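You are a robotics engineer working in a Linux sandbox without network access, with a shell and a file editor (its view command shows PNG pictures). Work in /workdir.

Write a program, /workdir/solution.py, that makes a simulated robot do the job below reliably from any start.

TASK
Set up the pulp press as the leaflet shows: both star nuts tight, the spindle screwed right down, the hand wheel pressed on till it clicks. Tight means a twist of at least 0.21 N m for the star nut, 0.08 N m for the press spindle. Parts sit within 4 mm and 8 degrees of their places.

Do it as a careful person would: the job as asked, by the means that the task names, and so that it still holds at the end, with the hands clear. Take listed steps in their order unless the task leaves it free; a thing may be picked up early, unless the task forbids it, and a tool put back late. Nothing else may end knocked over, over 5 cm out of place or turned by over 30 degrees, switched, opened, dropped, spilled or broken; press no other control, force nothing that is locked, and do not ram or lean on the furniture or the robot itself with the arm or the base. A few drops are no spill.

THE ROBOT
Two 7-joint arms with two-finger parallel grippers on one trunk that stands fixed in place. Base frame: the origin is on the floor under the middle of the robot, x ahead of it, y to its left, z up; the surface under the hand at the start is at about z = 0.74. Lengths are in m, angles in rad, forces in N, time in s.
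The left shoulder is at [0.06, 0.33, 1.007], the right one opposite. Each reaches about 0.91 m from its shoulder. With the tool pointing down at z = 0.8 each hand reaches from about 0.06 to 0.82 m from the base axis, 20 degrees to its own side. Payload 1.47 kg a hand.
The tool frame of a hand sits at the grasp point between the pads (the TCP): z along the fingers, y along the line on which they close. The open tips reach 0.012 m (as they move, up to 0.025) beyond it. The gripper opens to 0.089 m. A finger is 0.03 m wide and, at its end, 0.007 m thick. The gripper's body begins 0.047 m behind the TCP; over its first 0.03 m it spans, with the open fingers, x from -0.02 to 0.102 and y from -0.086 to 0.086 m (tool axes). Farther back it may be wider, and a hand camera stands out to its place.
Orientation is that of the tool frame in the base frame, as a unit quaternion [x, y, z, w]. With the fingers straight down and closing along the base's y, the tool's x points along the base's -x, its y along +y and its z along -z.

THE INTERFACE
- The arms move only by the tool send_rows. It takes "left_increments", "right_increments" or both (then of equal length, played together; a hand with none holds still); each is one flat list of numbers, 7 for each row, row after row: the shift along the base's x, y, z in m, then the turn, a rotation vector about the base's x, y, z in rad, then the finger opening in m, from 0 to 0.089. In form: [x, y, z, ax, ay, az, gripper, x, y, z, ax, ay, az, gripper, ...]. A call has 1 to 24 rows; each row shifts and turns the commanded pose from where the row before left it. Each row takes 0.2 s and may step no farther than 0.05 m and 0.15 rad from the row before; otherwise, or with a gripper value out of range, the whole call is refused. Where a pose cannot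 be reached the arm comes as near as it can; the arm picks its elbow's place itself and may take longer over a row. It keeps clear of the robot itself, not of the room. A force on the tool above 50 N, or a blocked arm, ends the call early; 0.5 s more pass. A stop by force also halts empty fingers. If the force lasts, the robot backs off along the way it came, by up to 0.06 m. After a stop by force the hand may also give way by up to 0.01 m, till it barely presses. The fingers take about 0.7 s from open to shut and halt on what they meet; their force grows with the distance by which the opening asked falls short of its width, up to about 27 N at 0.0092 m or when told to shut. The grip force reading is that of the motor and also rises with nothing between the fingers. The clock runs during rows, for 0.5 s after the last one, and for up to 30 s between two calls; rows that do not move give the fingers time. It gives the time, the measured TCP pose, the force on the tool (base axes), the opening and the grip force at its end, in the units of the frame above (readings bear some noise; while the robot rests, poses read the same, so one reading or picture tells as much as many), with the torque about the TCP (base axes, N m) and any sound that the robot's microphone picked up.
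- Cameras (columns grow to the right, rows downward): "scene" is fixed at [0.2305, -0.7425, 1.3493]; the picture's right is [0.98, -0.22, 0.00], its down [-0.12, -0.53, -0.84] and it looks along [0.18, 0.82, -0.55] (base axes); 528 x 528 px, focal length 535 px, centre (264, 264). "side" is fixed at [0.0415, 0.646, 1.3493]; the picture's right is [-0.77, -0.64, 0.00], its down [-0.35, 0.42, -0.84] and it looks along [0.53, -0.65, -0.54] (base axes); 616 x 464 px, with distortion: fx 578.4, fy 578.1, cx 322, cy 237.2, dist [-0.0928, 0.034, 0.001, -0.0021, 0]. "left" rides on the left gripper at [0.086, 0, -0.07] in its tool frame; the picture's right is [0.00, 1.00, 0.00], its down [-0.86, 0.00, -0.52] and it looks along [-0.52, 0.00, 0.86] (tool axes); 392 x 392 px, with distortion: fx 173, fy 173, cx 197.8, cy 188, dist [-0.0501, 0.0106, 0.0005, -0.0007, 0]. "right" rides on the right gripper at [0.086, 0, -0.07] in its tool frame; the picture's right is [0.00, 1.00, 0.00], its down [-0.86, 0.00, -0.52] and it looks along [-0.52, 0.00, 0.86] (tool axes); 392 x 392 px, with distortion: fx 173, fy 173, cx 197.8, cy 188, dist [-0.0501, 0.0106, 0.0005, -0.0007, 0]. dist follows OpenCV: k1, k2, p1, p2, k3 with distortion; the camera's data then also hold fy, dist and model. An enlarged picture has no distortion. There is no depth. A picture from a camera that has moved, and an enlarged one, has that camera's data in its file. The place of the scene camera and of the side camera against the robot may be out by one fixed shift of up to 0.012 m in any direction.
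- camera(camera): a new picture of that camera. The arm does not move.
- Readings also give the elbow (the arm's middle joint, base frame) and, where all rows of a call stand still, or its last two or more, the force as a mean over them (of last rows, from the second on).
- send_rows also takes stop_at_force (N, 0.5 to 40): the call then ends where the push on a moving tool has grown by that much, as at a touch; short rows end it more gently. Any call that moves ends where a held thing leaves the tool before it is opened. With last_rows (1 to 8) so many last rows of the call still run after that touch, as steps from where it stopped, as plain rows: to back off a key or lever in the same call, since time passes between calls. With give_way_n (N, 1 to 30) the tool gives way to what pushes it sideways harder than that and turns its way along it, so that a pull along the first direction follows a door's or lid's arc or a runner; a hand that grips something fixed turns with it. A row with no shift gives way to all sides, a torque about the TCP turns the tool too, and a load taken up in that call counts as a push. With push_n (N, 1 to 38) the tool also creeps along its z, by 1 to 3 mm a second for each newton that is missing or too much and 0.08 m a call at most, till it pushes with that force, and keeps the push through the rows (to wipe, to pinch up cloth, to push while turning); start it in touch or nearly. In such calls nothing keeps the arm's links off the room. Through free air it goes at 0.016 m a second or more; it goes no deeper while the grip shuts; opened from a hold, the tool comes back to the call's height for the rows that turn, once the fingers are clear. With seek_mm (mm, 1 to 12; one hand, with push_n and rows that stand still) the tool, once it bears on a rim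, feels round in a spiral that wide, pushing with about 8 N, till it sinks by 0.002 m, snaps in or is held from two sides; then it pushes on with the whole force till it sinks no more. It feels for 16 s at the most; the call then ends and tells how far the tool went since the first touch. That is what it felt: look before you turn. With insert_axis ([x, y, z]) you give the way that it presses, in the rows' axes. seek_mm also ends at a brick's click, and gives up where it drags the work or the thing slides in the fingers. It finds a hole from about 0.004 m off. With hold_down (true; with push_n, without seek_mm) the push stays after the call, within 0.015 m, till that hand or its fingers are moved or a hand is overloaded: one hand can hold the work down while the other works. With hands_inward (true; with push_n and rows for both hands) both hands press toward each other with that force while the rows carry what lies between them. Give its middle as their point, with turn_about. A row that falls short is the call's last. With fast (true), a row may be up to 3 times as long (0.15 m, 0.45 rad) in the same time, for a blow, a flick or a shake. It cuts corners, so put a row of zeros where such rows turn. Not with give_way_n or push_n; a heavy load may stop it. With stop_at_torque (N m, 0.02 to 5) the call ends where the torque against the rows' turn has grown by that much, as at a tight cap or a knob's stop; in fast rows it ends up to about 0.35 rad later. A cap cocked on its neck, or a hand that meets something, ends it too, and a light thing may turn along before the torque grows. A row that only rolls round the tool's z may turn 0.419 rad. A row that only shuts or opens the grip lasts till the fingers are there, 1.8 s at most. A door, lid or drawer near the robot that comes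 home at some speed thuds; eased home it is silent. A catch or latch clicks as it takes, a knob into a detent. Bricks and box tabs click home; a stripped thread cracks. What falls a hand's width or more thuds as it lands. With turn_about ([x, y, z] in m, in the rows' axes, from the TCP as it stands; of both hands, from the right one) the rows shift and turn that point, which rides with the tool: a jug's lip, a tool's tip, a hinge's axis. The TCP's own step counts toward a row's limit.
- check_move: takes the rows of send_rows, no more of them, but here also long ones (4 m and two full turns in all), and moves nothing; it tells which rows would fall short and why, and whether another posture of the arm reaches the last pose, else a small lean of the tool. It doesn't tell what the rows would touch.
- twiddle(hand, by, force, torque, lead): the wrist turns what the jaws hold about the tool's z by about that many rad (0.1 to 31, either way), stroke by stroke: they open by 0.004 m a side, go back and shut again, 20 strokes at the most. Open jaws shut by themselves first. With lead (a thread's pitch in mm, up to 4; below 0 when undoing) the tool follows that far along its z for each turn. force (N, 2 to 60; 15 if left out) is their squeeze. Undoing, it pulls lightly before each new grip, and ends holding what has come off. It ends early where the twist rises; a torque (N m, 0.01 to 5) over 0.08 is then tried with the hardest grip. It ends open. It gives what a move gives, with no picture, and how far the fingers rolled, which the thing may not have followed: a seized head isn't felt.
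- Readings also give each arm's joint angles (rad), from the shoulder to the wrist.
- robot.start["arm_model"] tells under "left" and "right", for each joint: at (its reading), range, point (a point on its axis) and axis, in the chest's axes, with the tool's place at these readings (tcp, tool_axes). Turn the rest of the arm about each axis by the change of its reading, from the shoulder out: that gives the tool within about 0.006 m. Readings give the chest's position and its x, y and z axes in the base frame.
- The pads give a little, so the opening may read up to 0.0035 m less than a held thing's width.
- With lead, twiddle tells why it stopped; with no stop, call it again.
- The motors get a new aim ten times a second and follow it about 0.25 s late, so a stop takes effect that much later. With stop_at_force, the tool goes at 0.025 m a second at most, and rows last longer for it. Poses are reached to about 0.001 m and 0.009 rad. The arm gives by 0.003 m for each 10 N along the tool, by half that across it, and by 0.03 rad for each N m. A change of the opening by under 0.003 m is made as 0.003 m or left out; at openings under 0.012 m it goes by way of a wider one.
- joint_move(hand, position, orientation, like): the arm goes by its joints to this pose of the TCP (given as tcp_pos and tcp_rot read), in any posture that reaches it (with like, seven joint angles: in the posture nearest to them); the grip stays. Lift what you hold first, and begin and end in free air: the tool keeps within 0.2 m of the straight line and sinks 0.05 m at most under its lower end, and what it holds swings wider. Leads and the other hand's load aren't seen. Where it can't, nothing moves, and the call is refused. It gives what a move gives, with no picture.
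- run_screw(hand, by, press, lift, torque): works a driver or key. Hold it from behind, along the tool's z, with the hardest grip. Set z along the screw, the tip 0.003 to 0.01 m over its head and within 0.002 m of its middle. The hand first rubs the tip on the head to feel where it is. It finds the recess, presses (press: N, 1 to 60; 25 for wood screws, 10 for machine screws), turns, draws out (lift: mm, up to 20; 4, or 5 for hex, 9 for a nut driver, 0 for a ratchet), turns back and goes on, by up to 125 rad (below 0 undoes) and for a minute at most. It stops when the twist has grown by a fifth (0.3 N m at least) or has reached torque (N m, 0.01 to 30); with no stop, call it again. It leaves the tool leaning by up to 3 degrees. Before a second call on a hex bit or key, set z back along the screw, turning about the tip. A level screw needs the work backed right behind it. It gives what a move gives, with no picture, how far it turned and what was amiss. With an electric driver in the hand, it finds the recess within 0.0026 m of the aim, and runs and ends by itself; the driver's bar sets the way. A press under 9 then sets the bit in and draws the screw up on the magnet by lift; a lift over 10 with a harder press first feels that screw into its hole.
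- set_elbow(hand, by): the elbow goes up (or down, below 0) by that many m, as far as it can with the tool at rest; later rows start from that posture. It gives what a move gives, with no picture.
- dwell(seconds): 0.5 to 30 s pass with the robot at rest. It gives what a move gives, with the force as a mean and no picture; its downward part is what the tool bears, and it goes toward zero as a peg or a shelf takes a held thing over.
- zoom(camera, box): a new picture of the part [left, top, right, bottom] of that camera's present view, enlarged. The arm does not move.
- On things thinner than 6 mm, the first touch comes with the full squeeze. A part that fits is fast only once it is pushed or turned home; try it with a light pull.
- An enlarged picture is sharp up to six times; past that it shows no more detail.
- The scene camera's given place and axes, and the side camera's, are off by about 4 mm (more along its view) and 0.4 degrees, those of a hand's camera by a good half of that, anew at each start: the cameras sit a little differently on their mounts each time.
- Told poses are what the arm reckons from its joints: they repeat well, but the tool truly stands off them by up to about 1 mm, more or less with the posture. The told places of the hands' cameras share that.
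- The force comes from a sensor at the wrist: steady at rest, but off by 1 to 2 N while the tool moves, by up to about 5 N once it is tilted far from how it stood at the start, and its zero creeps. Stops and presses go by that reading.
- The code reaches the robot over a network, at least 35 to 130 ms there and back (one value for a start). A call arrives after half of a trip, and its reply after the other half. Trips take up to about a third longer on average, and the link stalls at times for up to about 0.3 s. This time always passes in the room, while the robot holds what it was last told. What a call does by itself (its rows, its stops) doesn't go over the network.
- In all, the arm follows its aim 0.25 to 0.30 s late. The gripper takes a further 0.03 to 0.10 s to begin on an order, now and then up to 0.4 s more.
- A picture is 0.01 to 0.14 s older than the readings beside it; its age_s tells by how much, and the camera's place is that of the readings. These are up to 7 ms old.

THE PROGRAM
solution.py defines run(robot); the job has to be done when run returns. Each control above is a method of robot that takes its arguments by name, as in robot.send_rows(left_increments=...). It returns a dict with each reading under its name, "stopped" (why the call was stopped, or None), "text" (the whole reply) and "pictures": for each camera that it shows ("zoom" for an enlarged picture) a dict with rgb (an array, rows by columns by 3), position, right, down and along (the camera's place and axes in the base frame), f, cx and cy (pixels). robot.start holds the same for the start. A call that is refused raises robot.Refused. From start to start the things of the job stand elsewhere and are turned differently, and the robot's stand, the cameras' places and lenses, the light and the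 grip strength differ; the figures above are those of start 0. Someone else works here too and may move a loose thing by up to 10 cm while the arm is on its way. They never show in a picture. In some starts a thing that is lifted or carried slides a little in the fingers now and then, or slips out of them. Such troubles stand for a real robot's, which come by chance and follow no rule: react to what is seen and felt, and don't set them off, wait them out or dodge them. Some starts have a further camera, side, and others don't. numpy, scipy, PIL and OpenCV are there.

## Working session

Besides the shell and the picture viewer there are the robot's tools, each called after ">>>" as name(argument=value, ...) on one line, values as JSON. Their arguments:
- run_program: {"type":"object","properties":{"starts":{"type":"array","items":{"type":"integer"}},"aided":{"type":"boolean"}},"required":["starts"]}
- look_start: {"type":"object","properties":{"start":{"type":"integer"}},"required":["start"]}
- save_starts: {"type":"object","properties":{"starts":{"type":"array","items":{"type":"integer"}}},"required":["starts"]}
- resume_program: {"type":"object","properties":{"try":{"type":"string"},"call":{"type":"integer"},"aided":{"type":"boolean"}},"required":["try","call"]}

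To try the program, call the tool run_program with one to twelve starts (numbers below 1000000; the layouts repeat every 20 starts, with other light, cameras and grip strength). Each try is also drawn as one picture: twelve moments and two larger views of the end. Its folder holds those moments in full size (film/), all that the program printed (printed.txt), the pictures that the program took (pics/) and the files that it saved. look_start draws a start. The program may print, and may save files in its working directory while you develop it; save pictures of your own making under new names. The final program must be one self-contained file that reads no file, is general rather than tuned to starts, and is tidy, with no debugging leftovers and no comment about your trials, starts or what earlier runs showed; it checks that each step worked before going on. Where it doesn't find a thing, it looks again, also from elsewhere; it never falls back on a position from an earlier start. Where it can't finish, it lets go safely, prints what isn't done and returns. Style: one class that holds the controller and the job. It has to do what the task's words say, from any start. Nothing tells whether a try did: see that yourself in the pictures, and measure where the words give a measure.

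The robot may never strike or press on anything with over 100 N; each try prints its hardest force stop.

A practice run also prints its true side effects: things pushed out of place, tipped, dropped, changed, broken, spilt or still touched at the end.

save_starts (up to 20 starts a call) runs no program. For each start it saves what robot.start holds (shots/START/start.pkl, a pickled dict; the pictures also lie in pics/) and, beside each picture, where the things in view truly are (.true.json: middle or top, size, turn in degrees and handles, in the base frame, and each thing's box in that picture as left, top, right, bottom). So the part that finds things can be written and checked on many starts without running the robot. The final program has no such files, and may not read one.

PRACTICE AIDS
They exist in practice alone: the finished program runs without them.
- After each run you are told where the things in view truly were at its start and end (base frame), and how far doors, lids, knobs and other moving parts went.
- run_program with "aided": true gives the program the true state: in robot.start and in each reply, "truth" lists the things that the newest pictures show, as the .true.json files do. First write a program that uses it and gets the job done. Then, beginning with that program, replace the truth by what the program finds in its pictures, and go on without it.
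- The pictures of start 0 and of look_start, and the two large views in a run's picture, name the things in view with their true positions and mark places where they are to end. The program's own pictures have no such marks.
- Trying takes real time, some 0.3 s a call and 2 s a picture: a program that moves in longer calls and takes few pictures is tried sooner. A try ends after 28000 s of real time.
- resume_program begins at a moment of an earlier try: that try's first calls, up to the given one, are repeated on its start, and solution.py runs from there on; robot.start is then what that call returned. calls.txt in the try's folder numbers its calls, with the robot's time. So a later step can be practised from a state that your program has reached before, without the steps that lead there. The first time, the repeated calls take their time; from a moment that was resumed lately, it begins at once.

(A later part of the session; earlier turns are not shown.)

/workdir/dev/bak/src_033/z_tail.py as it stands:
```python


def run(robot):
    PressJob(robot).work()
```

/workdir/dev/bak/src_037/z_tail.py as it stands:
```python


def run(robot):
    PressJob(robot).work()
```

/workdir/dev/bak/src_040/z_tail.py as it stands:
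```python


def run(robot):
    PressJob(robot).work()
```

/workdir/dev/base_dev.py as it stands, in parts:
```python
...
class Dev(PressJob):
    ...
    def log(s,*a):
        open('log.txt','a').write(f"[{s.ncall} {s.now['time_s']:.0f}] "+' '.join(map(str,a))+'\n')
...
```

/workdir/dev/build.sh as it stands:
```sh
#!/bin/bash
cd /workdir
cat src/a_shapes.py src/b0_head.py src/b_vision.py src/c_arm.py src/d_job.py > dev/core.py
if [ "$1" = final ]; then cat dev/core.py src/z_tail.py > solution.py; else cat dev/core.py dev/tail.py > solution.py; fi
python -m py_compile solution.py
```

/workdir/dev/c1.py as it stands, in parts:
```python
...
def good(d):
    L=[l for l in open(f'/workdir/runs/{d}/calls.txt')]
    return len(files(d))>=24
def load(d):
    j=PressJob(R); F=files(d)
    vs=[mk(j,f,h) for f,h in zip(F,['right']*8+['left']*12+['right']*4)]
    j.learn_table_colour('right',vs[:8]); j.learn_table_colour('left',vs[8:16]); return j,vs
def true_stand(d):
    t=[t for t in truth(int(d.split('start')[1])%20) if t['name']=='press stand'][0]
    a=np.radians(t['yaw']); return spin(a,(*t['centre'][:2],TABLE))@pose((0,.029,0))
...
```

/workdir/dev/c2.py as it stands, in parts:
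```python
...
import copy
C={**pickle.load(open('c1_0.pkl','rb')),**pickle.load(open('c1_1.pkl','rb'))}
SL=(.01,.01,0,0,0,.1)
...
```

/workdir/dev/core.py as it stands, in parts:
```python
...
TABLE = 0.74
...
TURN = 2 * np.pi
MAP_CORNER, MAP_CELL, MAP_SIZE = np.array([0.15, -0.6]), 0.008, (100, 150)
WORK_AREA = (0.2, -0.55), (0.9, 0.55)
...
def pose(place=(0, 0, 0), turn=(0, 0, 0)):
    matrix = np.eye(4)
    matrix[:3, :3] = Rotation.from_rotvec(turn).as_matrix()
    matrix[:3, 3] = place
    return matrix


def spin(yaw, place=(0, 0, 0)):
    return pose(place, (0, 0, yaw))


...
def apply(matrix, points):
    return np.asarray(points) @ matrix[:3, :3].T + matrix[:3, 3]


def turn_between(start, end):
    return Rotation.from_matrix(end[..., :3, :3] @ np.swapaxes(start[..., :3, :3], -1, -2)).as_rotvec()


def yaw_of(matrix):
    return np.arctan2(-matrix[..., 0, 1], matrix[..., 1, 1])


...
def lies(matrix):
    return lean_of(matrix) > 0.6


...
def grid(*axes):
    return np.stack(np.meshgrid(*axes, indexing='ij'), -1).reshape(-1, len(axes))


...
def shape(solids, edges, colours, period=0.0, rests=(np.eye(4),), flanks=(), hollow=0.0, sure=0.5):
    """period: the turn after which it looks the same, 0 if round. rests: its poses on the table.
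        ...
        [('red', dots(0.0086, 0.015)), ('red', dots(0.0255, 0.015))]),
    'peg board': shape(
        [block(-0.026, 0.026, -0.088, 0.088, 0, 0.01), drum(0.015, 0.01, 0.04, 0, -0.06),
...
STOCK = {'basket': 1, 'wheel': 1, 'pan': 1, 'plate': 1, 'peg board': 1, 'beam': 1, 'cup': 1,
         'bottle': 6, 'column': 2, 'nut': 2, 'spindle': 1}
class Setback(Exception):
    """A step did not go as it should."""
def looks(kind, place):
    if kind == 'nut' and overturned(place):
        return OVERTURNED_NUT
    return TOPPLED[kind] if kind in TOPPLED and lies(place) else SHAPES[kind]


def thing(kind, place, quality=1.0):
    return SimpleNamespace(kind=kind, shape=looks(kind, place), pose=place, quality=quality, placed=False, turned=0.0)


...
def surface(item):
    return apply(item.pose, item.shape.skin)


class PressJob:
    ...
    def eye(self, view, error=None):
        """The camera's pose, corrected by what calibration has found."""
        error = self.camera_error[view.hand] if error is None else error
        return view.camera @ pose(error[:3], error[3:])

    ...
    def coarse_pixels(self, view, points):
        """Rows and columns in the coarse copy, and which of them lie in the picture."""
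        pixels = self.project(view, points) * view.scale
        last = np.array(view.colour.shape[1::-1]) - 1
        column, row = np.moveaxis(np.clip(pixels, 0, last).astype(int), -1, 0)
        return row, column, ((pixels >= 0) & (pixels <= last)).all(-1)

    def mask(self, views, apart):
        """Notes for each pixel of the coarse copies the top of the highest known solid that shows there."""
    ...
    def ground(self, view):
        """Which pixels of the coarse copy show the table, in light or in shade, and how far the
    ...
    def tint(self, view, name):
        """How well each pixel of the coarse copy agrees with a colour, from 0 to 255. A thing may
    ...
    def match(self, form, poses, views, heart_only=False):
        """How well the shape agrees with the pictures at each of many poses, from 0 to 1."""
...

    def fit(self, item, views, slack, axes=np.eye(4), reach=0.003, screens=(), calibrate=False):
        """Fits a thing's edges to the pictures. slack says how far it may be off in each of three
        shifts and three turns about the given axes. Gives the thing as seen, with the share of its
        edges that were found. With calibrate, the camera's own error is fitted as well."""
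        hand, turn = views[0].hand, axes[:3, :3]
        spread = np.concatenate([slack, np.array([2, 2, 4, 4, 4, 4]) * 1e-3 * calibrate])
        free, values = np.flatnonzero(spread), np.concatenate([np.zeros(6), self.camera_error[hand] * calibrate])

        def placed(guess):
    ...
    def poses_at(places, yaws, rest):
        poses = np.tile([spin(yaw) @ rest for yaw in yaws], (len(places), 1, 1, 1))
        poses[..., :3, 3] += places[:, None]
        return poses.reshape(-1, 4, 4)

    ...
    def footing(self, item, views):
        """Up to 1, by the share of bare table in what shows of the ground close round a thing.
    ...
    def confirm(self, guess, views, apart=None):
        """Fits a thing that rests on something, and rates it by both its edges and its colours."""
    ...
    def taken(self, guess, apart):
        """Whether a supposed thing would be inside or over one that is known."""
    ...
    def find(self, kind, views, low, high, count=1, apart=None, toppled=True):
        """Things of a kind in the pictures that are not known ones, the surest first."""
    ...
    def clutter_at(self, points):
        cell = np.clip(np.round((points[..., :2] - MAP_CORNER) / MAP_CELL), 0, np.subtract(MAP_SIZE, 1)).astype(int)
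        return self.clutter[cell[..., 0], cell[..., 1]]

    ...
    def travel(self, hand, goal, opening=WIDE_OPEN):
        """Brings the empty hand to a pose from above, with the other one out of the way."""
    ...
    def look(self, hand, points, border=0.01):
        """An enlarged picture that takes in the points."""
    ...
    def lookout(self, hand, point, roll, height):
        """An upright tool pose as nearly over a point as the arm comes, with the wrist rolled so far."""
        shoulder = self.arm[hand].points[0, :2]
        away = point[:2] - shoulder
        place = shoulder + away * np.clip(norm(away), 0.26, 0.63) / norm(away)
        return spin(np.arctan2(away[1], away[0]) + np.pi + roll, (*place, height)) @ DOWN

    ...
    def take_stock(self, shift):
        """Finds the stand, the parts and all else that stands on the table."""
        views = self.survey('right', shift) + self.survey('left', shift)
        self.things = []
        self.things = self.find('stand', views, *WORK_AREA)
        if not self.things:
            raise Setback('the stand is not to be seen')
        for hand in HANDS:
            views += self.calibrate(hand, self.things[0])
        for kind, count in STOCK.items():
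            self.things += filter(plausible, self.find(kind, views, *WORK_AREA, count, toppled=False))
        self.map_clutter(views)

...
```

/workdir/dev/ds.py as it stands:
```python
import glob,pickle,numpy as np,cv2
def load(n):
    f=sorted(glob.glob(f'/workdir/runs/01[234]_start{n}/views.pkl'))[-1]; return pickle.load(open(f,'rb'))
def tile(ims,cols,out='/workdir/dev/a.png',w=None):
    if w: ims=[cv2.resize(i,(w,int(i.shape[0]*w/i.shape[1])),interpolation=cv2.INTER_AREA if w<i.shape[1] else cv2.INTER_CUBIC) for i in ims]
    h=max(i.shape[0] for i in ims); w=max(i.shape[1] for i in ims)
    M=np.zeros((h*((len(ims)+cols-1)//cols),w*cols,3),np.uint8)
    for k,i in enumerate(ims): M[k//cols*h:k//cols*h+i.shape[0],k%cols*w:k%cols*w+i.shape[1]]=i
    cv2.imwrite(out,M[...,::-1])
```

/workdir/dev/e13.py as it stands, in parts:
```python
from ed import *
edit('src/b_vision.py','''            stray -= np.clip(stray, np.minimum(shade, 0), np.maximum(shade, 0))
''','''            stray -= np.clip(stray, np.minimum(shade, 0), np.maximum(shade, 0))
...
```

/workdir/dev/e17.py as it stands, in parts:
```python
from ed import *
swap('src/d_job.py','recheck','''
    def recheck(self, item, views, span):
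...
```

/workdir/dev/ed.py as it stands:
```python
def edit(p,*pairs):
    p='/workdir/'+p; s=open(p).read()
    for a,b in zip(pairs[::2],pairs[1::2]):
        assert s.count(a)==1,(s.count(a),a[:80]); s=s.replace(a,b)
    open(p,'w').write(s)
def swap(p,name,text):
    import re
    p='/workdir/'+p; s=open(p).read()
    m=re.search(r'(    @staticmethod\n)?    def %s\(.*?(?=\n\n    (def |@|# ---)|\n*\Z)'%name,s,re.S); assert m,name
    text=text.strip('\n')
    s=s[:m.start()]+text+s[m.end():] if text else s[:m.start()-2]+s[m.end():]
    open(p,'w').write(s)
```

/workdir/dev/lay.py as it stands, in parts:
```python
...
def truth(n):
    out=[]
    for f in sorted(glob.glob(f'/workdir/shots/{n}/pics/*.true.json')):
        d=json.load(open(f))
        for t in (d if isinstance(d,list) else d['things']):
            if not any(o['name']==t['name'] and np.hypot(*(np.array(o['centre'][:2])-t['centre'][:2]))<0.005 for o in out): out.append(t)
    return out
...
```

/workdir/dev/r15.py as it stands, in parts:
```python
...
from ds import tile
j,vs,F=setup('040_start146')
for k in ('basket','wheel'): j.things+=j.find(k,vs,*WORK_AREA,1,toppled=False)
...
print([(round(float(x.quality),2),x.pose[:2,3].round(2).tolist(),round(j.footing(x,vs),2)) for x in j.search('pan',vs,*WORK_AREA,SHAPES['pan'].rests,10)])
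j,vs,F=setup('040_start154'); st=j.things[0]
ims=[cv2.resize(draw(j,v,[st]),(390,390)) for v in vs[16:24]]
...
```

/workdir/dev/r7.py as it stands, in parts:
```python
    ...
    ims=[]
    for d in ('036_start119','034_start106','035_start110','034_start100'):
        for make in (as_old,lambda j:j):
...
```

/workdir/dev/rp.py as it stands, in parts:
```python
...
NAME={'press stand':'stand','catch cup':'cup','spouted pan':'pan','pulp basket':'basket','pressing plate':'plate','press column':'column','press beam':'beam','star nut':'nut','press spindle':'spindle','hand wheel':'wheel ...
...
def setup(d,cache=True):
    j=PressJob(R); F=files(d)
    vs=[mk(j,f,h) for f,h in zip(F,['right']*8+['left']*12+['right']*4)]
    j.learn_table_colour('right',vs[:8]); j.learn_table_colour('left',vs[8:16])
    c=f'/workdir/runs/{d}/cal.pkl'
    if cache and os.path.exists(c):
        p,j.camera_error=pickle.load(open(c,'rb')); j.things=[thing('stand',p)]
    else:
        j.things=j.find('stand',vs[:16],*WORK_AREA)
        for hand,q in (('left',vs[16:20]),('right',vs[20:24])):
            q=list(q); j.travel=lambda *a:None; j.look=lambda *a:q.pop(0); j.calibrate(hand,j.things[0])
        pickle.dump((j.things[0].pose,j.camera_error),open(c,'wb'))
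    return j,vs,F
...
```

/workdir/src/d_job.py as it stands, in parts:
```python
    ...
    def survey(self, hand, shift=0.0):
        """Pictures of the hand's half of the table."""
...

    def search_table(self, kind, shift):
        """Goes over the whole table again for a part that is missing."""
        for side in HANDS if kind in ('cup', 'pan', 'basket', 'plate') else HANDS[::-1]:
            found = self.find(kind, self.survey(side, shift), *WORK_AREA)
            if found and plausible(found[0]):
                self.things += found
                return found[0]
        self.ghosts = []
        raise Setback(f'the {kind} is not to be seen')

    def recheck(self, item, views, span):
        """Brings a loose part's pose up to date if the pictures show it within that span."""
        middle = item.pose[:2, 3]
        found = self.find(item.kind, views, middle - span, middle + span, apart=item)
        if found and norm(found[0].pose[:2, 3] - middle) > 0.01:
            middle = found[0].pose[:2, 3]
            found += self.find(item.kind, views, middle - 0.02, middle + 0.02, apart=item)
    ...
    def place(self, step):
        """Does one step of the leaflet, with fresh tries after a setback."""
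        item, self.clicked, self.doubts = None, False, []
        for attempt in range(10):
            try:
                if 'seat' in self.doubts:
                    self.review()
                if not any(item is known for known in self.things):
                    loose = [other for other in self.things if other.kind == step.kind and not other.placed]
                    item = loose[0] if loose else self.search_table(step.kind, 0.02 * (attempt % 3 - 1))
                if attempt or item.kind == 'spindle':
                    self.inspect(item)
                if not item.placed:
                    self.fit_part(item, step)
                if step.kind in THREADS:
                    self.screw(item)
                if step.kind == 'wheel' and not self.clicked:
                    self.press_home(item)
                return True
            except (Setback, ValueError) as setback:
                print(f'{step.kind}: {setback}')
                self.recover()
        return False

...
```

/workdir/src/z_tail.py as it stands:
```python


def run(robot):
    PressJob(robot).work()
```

```bash
cd /workdir/dev; cat > e18.py <<'EOF'
from ed import *
swap('src/d_job.py','calibrate','''
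    def rough_calibration(self, stand, views):
        """The stand, and the camera's error across its view, from where the stand seems to be in each picture."""
        places = stand.pose[:3, 3] + grid(*[np.linspace(-0.012, 0.012, 13)] * 2, [0])
        near = self.poses_at(places, yaw_of(stand.pose) + np.linspace(-0.06, 0.06, 7), np.eye(4))
        self.mask(views, stand)
        seen, slopes = [], []
        for view in views:
            guess = thing('stand', near[self.match(stand.shape, near, [view]).argmax()])
            seen.append(self.fit(guess, [view], (0.003, 0.003, 0, 0, 0, 0.03)).pose)
            ray = apply(stand.pose, (0, 0, 0.05)) - view.camera[:3, 3]
            slopes.append(np.hstack([np.eye(2), np.outer(ray[:2] / ray[2], view.camera[2, :2]) - view.camera[:2, :2]]))
        x, y, *across = np.linalg.lstsq(np.vstack(slopes), np.array(seen)[:, :2, 3].ravel(), rcond=None)[0]
        turn = np.median(turn_between(stand.pose, np.array(seen))[:, 2])
        return thing('stand', spin(yaw_of(stand.pose) + turn, (x, y, TABLE))), across

    def calibrate(self, hand, stand, phase):
        """Looks at the stand from all round, to learn how the camera sits and where the stand is."""
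        views = []
        for roll, height in ((-2.4, 1.0), (-0.8, 0.97), (0.8, 1.0), (2.4, 0.97)):
            self.travel(hand, self.lookout(hand, stand.pose[:3, 3], roll + phase, height))
            views.append(self.look(hand, surface(stand)))
        self.camera_error[hand] = np.zeros(6)
        guess, across = self.rough_calibration(stand, views)
        trials = []
        for along, nod in grid([0, -0.004, 0.004], [0, -0.005, 0.005]):
            self.camera_error[hand] = np.array([*across, along, nod, 0, 0])
            seen = self.fit(guess, views, (0.01, 0.01, 0, 0, 0, 0.1), reach=0.004, calibrate=True)
            trials.append((seen.quality, seen.pose, self.camera_error[hand]))
        quality, stand.pose, self.camera_error[hand] = max(trials, key=lambda trial: trial[0])
        if quality < 0.55:
            raise Setback('the stand is not where it seemed to be')
        return views
''')
edit('src/d_job.py',"self.calibrate(hand, self.things[0])","self.calibrate(hand, self.things[0], 4 * shift)")
swap('src/b_vision.py','search','''
    def spots(self, kind, rest, views, cells, count):
        """The likeliest few of the cells for a thing that rests in a given way."""
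        form = looks(kind, rest)
        yaws = np.arange(30) * TURN / 30 if lies(rest) or form.period > 2 else [0]
        heart = self.match(form, self.poses_at(cells, [0], rest), views, heart_only=True)
        order = np.argsort(-heart)[:30000 // len(yaws)]
        cells = cells[order[heart[order] >= max(0.4 * heart.max(), 0.05)]]
        found = []
        if len(cells):
            poses = self.poses_at(cells, yaws, rest)
            scores, cells = self.match(form, poses, views), np.repeat(cells, len(yaws), axis=0)
            while scores.max() > 0.12 and len(found) < 5 * count:
                best = scores.argmax()
                found.append((scores[best] * self.footing(thing(kind, poses[best]), views), cells[best]))
                scores[norm(cells - cells[best], axis=1) < 0.015] = 0
        return [cell for _, cell in sorted(found, key=lambda spot: -spot[0])[:count]]

    def search(self, kind, views, low, high, rests, count):
        """Rough poses at which a kind of thing may lie between two corners of the table, best first."""
        cells = grid(np.arange(low[0], high[0], 0.003), np.arange(low[1], high[1], 0.003), [TABLE])
        found = []
        for rest in rests:
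            form = looks(kind, rest)
            yaws = np.arange(0, TURN if lies(rest) else form.period or 0.01, 0.05)
            for cell in self.spots(kind, rest, views, cells, count):
                poses = self.poses_at(cell + grid(*[np.linspace(-0.003, 0.003, 5)] * 2, [0]), yaws, rest)
                scores = self.match(form, poses, views)
                for _ in range(2 if lies(rest) else 1):
                    best = poses[scores.argmax()]
                    found.append(thing(kind, best, scores.max()))
                    scores[poses[:, :3, 2] @ best[:3, 2] > 0] = 0
        return sorted(found, key=lambda item: -item.quality)
''')
EOF
cp core.py bak/core_040.py; cat r2.py | head -50
```

```text
# margins of the stock-taking over saved runs:  r2.py OUT PART/OF [kinds]
import os; os.environ['OMP_NUM_THREADS']=os.environ['OPENBLAS_NUM_THREADS']='1'
from rp import *
cv2.setNumThreads(1)
MID={'pan':(0,-.015,.012),'spindle':(0,0,-.013)}
out=sys.argv[1]; part,of=map(int,sys.argv[2].split('/'))
D=[os.path.basename(d) for a in sys.argv[3].split(',') for d in sorted(glob.glob(f'/workdir/runs/{a}_start*'))]
res={}
for d in D[part::of]:
    try: j,vs,F=setup(d)
    except Exception as e: print(d,'ERR',e); continue
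    T=truth(int(d.split('start')[1])%20); row={}
    def ok(t):
        c=apply(t.pose,MID.get(t.kind,(0,0,0)))[:2]
        return any(NAME.get(x['name'],'bottle' if 'bottle' in x['name'] else '')==t.kind and norm(c-x['centre'][:2])<.012 for x in T)
    for kind,count in STOCK.items():
        keep=j.find; f=j.find(kind,vs,*WORK_AREA,count+(kind!='bottle'),toppled=False)
        row[kind]=[(float(t.quality),ok(t),t.pose) for t in f]; j.things+=filter(plausible,f[:count])
    # false alarms when the true one is already known: the search for a missing part
    for kind,side in (('cup',1),('basket',1),('plate',1),('column',0),('nut',0),('spindle',0)):
        f=j.find(kind,vs[8*side:8*side+8],*WORK_AREA)
        row['lost '+kind]=[(float(t.quality-t.shape.sure+SHAPES[kind].sure),ok(t),t.pose) for t in f]
    res[d]=row; pickle.dump(res,open(f'{out}_{part}.pkl','wb'))
```

```bash
cd /workdir/dev; python - <<'EOF'
s=open('e18.py').read()
s=s.replace("if lies(rest) or form.period > 2 else [0]","if lies(rest) or (form.period > 2 and kind != 'pan') else [0]")
s+='''
edit('src/a_shapes.py',"""DOWN = pose(turn=(0, np.pi, 0))
""","""def map_index(points):
    cell = np.clip(np.round((points[..., :2] - MAP_CORNER) / MAP_CELL), 0, np.subtract(MAP_SIZE, 1)).astype(int)
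    return cell[..., 0], cell[..., 1]


MAP_CELLS = grid(*[np.arange(size) for size in MAP_SIZE]) * MAP_CELL + MAP_CORNER
DOWN = pose(turn=(0, np.pi, 0))
""")
edit('src/b0_head.py',"""        self.clutter = np.zeros(MAP_SIZE)
""","""        self.table_top = np.ones(MAP_SIZE)
        self.clutter = np.zeros(MAP_SIZE)
""")
swap('src/b_vision.py','clutter_at','')
swap('src/b_vision.py','likelihood',\'\'\'
    def likelihood(self, places):
        """How likely a part is at each place: less so far from the stand, far out or off the table."""
        stand = self.things[0].pose[:3, 3] if self.things else places
        beyond = np.maximum(norm((places - stand)[:, :2], axis=1) - 0.42, places[:, 0] - 0.7)
        return np.exp(-np.maximum(beyond, 0) / 0.15) * (0.3 + 0.7 * self.table_top[map_index(places)])
\'\'\')
swap('src/b_vision.py','map_clutter',\'\'\'
    def map_table(self, views):
        """Which cells of the map lie on the table top: those within the outline of what shows of it."""
        votes = 0
        for view in views:
            row, column, inside = self.coarse_pixels(view, np.insert(MAP_CELLS, 2, TABLE, axis=1))
            votes += inside * (self.ground(view).bare[row, column] - 0.5)
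        bare = cv2.findNonZero(cv2.erode(np.uint8(votes > 0).reshape(MAP_SIZE), np.ones((3, 3))))
        if bare is None:
            raise Setback('the table is not to be seen')
        top = cv2.fillConvexPoly(np.zeros(MAP_SIZE, np.uint8), cv2.convexHull(bare), 1)
        self.table_top = cv2.dilate(top, np.ones((7, 7)))

    def map_clutter(self, views):
        """For each cell of the table, how high something unknown may stand there: the space through
        which the bare table was seen is free."""
        levels = np.arange(TABLE + 0.005, 1.0, 0.01)
        free = np.zeros((len(levels), len(MAP_CELLS)), bool)
        for view in views:
            bare = cv2.erode(self.tint(view, 'table'), np.ones((3, 3))) > 127
            for layer, level in zip(free, levels):
                row, column, inside = self.coarse_pixels(view, np.insert(MAP_CELLS, 2, level, axis=1))
                layer |= inside & bare[row, column]
        height = 0.01 * np.cumprod(~free, axis=0).sum(0)
        known = cKDTree(np.concatenate([surface(item)[:, :2] for item in self.things]))
        height[known.query(MAP_CELLS, distance_upper_bound=0.015)[0] < 1] = 0
        self.clutter = height.reshape(MAP_SIZE)
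\'\'\')
edit('src/c_arm.py',"self.clutter_at(points)","self.clutter[map_index(points)]","np.argwhere(self.clutter > 0) * MAP_CELL + MAP_CORNER","MAP_CELLS[self.clutter.ravel() > 0]")
edit('src/d_job.py',"""        self.things = []
        self.things = self.find('stand'""","""        self.map_table(views)
        self.things = []
        self.things = self.find('stand'""")
'''
open('e18.py','w').write(s)
EOF
python e18.py && cat ../src/a_shapes.py ../src/b0_head.py ../src/b_vision.py ../src/c_arm.py ../src/d_job.py > core.py && tail -c 300 ../src/b_vision.py && grep -n "clutter_at" core.py tail.py
python - <<'EOF'
s=open('/workdir/dev/rp.py').read()
s=s.replace("    c=f'/workdir/runs/{d}/cal.pkl'","    j.map_table(vs[:16])\n    c=f'/workdir/runs/{d}/cal2.pkl'").replace("j.calibrate(hand,j.things[0])","j.calibrate(hand,j.things[0],0)")
open('/workdir/dev/rp.py','w').write(s)
EOF
cat > c3.py <<'EOF'
from c1 import *
from ds import tile
C={**pickle.load(open('c1_0.pkl','rb')),**pickle.load(open('c1_1.pkl','rb'))}
ims=[]
for d in sorted(C):
    j,vs=load(d); j.map_table(vs[:16]); im=np.dstack([j.table_top*120]*3).astype(np.uint8)
    for t in truth(int(d.split('start')[1])%20):
        if t['name'] in NAME:
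            i=map_index(np.array(t['centre'])); im[i[0]-1:i[0]+2,i[1]-1:i[1]+2]=(0,255,0) if j.table_top[i] else (255,0,0)
            if not j.table_top[i]: print('OUT',d,t['name'])
    im=np.ascontiguousarray(im[::-1,::-1]); cv2.putText(im,d.split('start')[1],(2,97),0,.4,(255,255,0)); im[0]=255; im[:,0]=255; ims.append(im)
tile(ims,8)
EOF
python c3.py
```

```text
 inside & bare[row, column]
        height = 0.01 * np.cumprod(~free, axis=0).sum(0)
        known = cKDTree(np.concatenate([surface(item)[:, :2] for item in self.things]))
        height[known.query(MAP_CELLS, distance_upper_bound=0.015)[0] < 1] = 0
        self.clutter = height.reshape(MAP_SIZE)
```

View /workdir/dev/a.png

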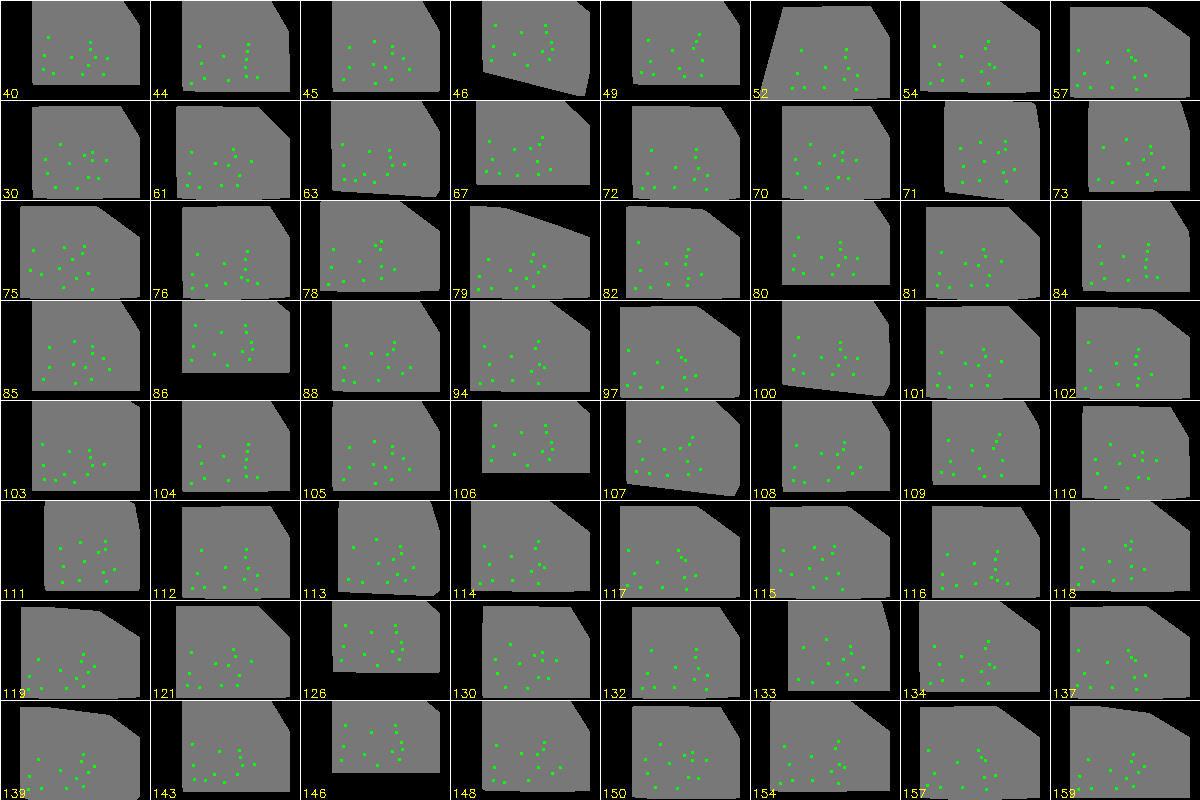

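```bash
cd /workdir/dev; cat > c4.py <<'EOF'
import os; os.environ['OMP_NUM_THREADS']=os.environ['OPENBLAS_NUM_THREADS']='1'
from c1 import *
cv2.setNumThreads(1)
MID={'pan':(0,-.015,.012),'spindle':(0,0,-.013)}
out=sys.argv[1]; part=int(sys.argv[2]); res={}
DD=sorted({d.split('start')[1]:d for d in D if good(d)}.values())
if len(sys.argv)>3: DD=[d for d in DD if re.match(sys.argv[3],d)]
for d in DD[part::2]:
    t0=time.time()
    try: j,vs,F=setup(d,False)
    except Exception as e: print(d,'ERR',e); continue
    T=truth(int(d.split('start')[1])%20); row={'cal':(j.things[0].pose-true_stand(d))[:2,3]}
    def off(t):
        c=apply(t.pose,MID.get(t.kind,(0,0,0)))[:2]
        return min([norm(c-x['centre'][:2]) for x in T if NAME.get(x['name'],'bottle' if 'bottle' in x['name'] else '')==t.kind]+[1])
    S=j.search; got=[]
    def search(*a): got[:]=S(*a); return list(got)
    j.search=search
    for kind,count in STOCK.items():
        f=j.find(kind,vs,*WORK_AREA,count,toppled=False)
        fal=[j.confirm(g,vs) for g in got[:6] if off(g)>.025 and not j.taken(g,None)] if kind not in('bottle','peg board') else []
        row[kind]=dict(f=[(float(t.quality),off(t)) for t in f],g=[(float(g.quality),off(g)) for g in got],fal=max([0]+[float(t.quality*j.footing(t,vs)) for t in fal if off(t)>.02]))
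        j.things+=filter(plausible,f)
    j.map_clutter(vs); row['t']=time.time()-t0
    res[d]=row; pickle.dump(res,open(f'{out}_{part}.pkl','wb'))
EOF
cat > c5.py <<'EOF'
import pickle,sys,numpy as np
R={**pickle.load(open(sys.argv[1]+'_0.pkl','rb')),**pickle.load(open(sys.argv[1]+'_1.pkl','rb'))}
print(len(R),'cal max',max(np.hypot(*r['cal']) for r in R.values()).round(4),'t',np.mean([r['t'] for r in R.values()]).round())
for k,c in {'basket':1,'wheel':1,'pan':1,'plate':1,'beam':1,'cup':1,'column':2,'nut':2,'spindle':1}.items():
    q=[];bad=[];fal=[];rk=[];of=[]
    for d,r in R.items():
        n=d.split('start')[1]; f=r[k]['f']; ok=[x for x in f if x[1]<.012]
        if len(ok)<c: bad.append((n,np.round(f,2).tolist()))
        else: q.append((round(min(x[0] for x in ok),2),n)); of.append((round(max(x[1] for x in ok)*1e3),n))
        fal.append((round(r[k]['fal'],2),n)); g=[i for i,x in enumerate(r[k]['g']) if x[1]<.012]; rk.append(g[0] if g else 99)
    print(k,'BAD',bad,'low',sorted(q)[:4],'med',sorted(q)[len(q)//2][0],'false',sorted(fal)[-3:],'rank',max(rk),'off',sorted(of)[-1])
EOF
(python c4.py m1 0 > m1_0.txt 2>&1 & python c4.py m1 1 > m1_1.txt 2>&1; wait); cat m1_?.txt; python c5.py m1
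```

```text
Still running in the background as job /tmp/bash_jobs.1000/41853ce7de49 (pid 32162).
```

```bash
J=/tmp/bash_jobs.1000/41853ce7de49; cat $J/rc 2>/dev/null; cat $J/stdout $J/stderr; pgrep -af c4.py; cd /workdir/dev; python c5.py m1 | head -1
```

```text
0
031_start54 ERR the stand is not where it seemed to be
63 cal max 0.002 t 60.0
basket BAD [] low [(0.61, '107'), (0.61, '45'), (0.61, '49'), (0.61, '94')] med 0.76 false [(0.29, '137'), (0.29, '159'), (0.29, '57')] rank 0 off (3, '73')
wheel BAD [] low [(0.56, '116'), (0.6, '115'), (0.6, '72'), (0.61, '71')] med 0.74 false [(0, '88'), (0, '94'), (0, '97')] rank 0 off (3, '73')
pan BAD [] low [(0.57, '146'), (0.58, '106'), (0.59, '126'), (0.59, '86')] med 0.77 false [(0.32, '71'), (0.34, '63'), (0.35, '143')] rank 0 off (3, '130')
plate BAD [] low [(0.59, '52'), (0.67, '102'), (0.67, '119'), (0.68, '132')] med 0.79 false [(0.33, '121'), (0.33, '52'), (0.36, '71')] rank 0 off (3, '70')
beam BAD [] low [(0.57, '134'), (0.57, '157'), (0.57, '75'), (0.59, '119')] med 0.71 false [(0.33, '88'), (0.34, '109'), (0.35, '49')] rank 0 off (3, '109')
cup BAD [] low [(0.52, '116'), (0.53, '132'), (0.57, '146'), (0.57, '45')] med 0.67 false [(0.42, '52'), (0.43, '159'), (0.44, '79')] rank 0 off (3, '72')
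column BAD [] low [(0.56, '126'), (0.57, '106'), (0.57, '146'), (0.58, '121')] med 0.68 false [(0.42, '52'), (0.44, '119'), (0.48, '79')] rank 2 off (3, '73')
nut BAD [] low [(0.61, '102'), (0.63, '121'), (0.64, '110'), (0.64, '133')] med 0.7 false [(0.24, '71'), (0.3, '78'), (0.32, '49')] rank 0 off (3, '75')
spindle BAD [] low [(0.37, '121'), (0.46, '45'), (0.47, '105'), (0.47, '81')] med 0.59 false [(0.49, '130'), (0.51, '150'), (0.53, '30')] rank 8 off (3, '130')
63 cal max 0.002 t 60.0
```

```bash
cd /workdir/dev; cat > c6.py <<'EOF'
from c1 import *
from ds import tile
ims=[]
for d in ('040_start146','040_start154','040_start159','040_start148','036_start119','040_start150'):
    j,vs,F=setup(d); j.map_clutter(vs)
    im=cv2.applyColorMap(np.uint8(j.clutter/.26*255),cv2.COLORMAP_JET)[::-1,::-1,::-1]; im=cv2.resize(im,None,fx=3,fy=3,interpolation=0); cv2.putText(im,d[-3:],(2,290),0,.6,(255,255,255),2); ims.append(im)
tile(ims,3)
EOF
python c6.py; python - <<'EOF'
import json,glob
names={}
for f in glob.glob('/workdir/shots/*/pics/*.true.json'):
    d=json.load(open(f))
    for t in (d if isinstance(d,list) else d['things']): names.setdefault(t['name'],(t['size'],t['centre']))
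print({k:v for k,v in names.items() if 'bottle' not in k and 'press' not in k})
EOF
```

```text
{'catch cup': ([0.048, 0.047, 0.04], [0.313, 0.241, 0.76]), 'spouted pan': ([0.104, 0.134, 0.024], [0.589, 0.258, 0.752]), 'pulp basket': ([0.079, 0.079, 0.06], [0.42, 0.252, 0.77]), 'star nut': ([0.031, 0.031, 0.018], [0.349, 0.079, 0.749]), 'hand wheel': ([0.057, 0.057, 0.016], [0.432, -0.242, 0.748]), 'peg board': ([0.052, 0.176, 0.04], [0.484, -0.131, 0.76])}
```

View /workdir/dev/a.png

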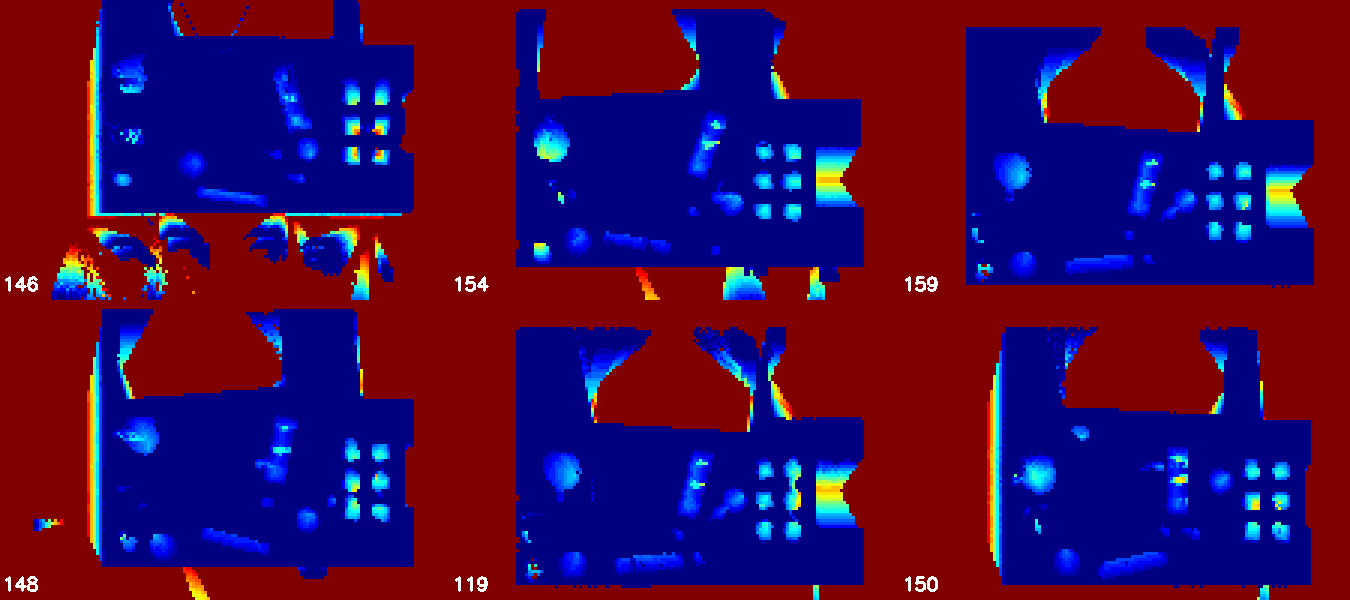

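```bash
cd /workdir/dev; cat > e19.py <<'EOF'
from ed import *
swap('src/d_job.py','search_table','''
    def search_table(self, kind, shift):
        """Goes over the whole table again for a part that is missing; gives its best likeness, even a faint one."""
        found = []
        for side in HANDS if kind in ('cup', 'pan', 'basket', 'plate') else HANDS[::-1]:
            found += self.find(kind, self.survey(side, shift), *WORK_AREA)
            if any(map(plausible, found)):
                break
        else:
            self.ghosts = []
        best = max(found, key=lambda item: item.quality - item.shape.sure, default=None)
        if not best or best.quality < 0.3:
            raise Setback(f'the {kind} is not to be seen')
        self.things.append(best)
        return best
''')
edit('src/d_job.py',"if attempt or item.kind == 'spindle':","if attempt or item.kind == 'spindle' or item.quality < item.shape.sure:")
EOF
python e19.py; python - <<'EOF'
import glob,re,numpy as np,collections
S=collections.defaultdict(list)
for f in glob.glob('/workdir/runs/0[23]*_start*/log.txt'):
    d=f.split('/')[-2]
    if int(d[:3])<24: continue
    for l in open(f):
        m=re.search(r'\] (look|last|load|seat|check) (\w+) q (\S+) .*off \[(.*?)\]',l)
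        if m:
            o=np.array(m[4].split(),float)
            if np.hypot(*o[:2])<4 or m[1] in('load',): S[m[1],m[2]].append((float(m[3]),d[:3]+'_'+d[9:]))
for k in sorted(S):
    v=sorted(S[k]); print(k,len(v),'low',[x[0] for x in v[:5]],'med',v[len(v)//2][0])
EOF
```

```text
('check', 'basket') 38 low [0.78, 0.87, 0.91, 0.92, 0.95] med 0.97
('check', 'beam') 38 low [0.62, 0.7, 0.71, 0.71, 0.75] med 0.87
('check', 'column') 76 low [0.8, 0.84, 0.85, 0.88, 0.88] med 0.94
('check', 'cup') 38 low [0.74, 0.75, 0.77, 0.79, 0.81] med 0.84
('check', 'nut') 76 low [0.92, 0.94, 0.94, 0.94, 0.94] med 0.98
('check', 'pan') 41 low [0.75, 0.8, 0.81, 0.81, 0.82] med 0.88
('check', 'plate') 38 low [0.81, 0.82, 0.86, 0.88, 0.88] med 0.92
('check', 'spindle') 38 low [0.77, 0.8, 0.8, 0.81, 0.81] med 0.88
('check', 'wheel') 38 low [0.86, 0.89, 0.92, 0.93, 0.93] med 0.98
('last', 'basket') 57 low [0.71, 0.77, 0.8, 0.81, 0.81] med 0.98
('last', 'beam') 43 low [0.54, 0.64, 0.67, 0.68, 0.71] med 0.86
('last', 'column') 87 low [0.8, 0.81, 0.83, 0.83, 0.84] med 0.9
('last', 'cup') 53 low [0.58, 0.62, 0.63, 0.74, 0.75] med 0.85
('last', 'nut') 120 low [0.6, 0.62, 0.62, 0.63, 0.63] med 0.98
('last', 'pan') 43 low [0.8, 0.83, 0.84, 0.85, 0.86] med 0.9
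('last', 'plate') 39 low [0.89, 0.9, 0.91, 0.91, 0.92] med 0.96
('last', 'spindle') 64 low [0.59, 0.64, 0.67, 0.67, 0.7] med 0.83
('last', 'wheel') 41 low [0.89, 0.9, 0.9, 0.9, 0.91] med 0.93
('load', 'basket') 39 low [0.54, 0.9, 0.92, 0.93, 0.93] med 0.96
('load', 'beam') 41 low [0.44, 0.73, 0.78, 0.79, 0.79] med 0.92
('load', 'column') 77 low [0.61, 0.61, 0.63, 0.66, 0.68] med 0.85
('load', 'cup') 38 low [0.69, 0.75, 0.75, 0.76, 0.76] med 0.8
('load', 'nut') 84 low [0.78, 0.87, 0.9, 0.91, 0.91] med 0.98
('load', 'pan') 41 low [0.52, 0.56, 0.63, 0.63, 0.64] med 0.74
('load', 'plate') 39 low [0.72, 0.73, 0.74, 0.77, 0.78] med 0.87
('load', 'spindle') 45 low [0.47, 0.67, 0.7, 0.72, 0.73] med 0.84
('load', 'wheel') 39 low [0.96, 0.97, 0.98, 0.98, 0.98] med 0.99
('look', 'basket') 28 low [0.51, 0.52, 0.52, 0.53, 0.53] med 0.74
('look', 'beam') 9 low [0.72, 0.73, 0.74, 0.75, 0.77] med 0.77
('look', 'column') 16 low [0.74, 0.74, 0.76, 0.77, 0.77] med 0.79
('look', 'cup') 23 low [0.63, 0.65, 0.65, 0.65, 0.66] med 0.69
('look', 'nut') 72 low [0.34, 0.58, 0.61, 0.64, 0.65] med 0.78
('look', 'pan') 6 low [0.64, 0.83, 0.83, 0.84, 0.85] med 0.84
('look', 'plate') 2 low [0.81, 0.83] med 0.83
('look', 'spindle') 65 low [0.49, 0.49, 0.51, 0.51, 0.51] med 0.59
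('look', 'wheel') 5 low [0.75, 0.78, 0.79, 0.83, 0.83] med 0.79
('seat', 'basket') 39 low [0.77, 0.86, 0.86, 0.87, 0.89] med 0.95
('seat', 'beam') 45 low [0.85, 0.89, 0.91, 0.91, 0.92] med 0.97
('seat', 'pan') 39 low [0.8, 0.81, 0.81, 0.82, 0.82] med 0.88
('seat', 'rods') 202 low [0.23, 0.35, 0.5, 0.54, 0.57] med 0.86
('seat', 'spindle') 39 low [0.86, 0.86, 0.86, 0.87, 0.88] med 0.91
('seat', 'stand') 79 low [0.58, 0.64, 0.71, 0.71, 0.72] med 0.87
```

```bash
cd /workdir; dev/build.sh final; awk 'length>120' solution.py; cp -r src dev/bak/src_041; cp solution.py dev/bak/final_041.py; md5sum solution.py
```

```text
99559b24c1b3cb099ec5a50138f8ea7a  solution.py
```

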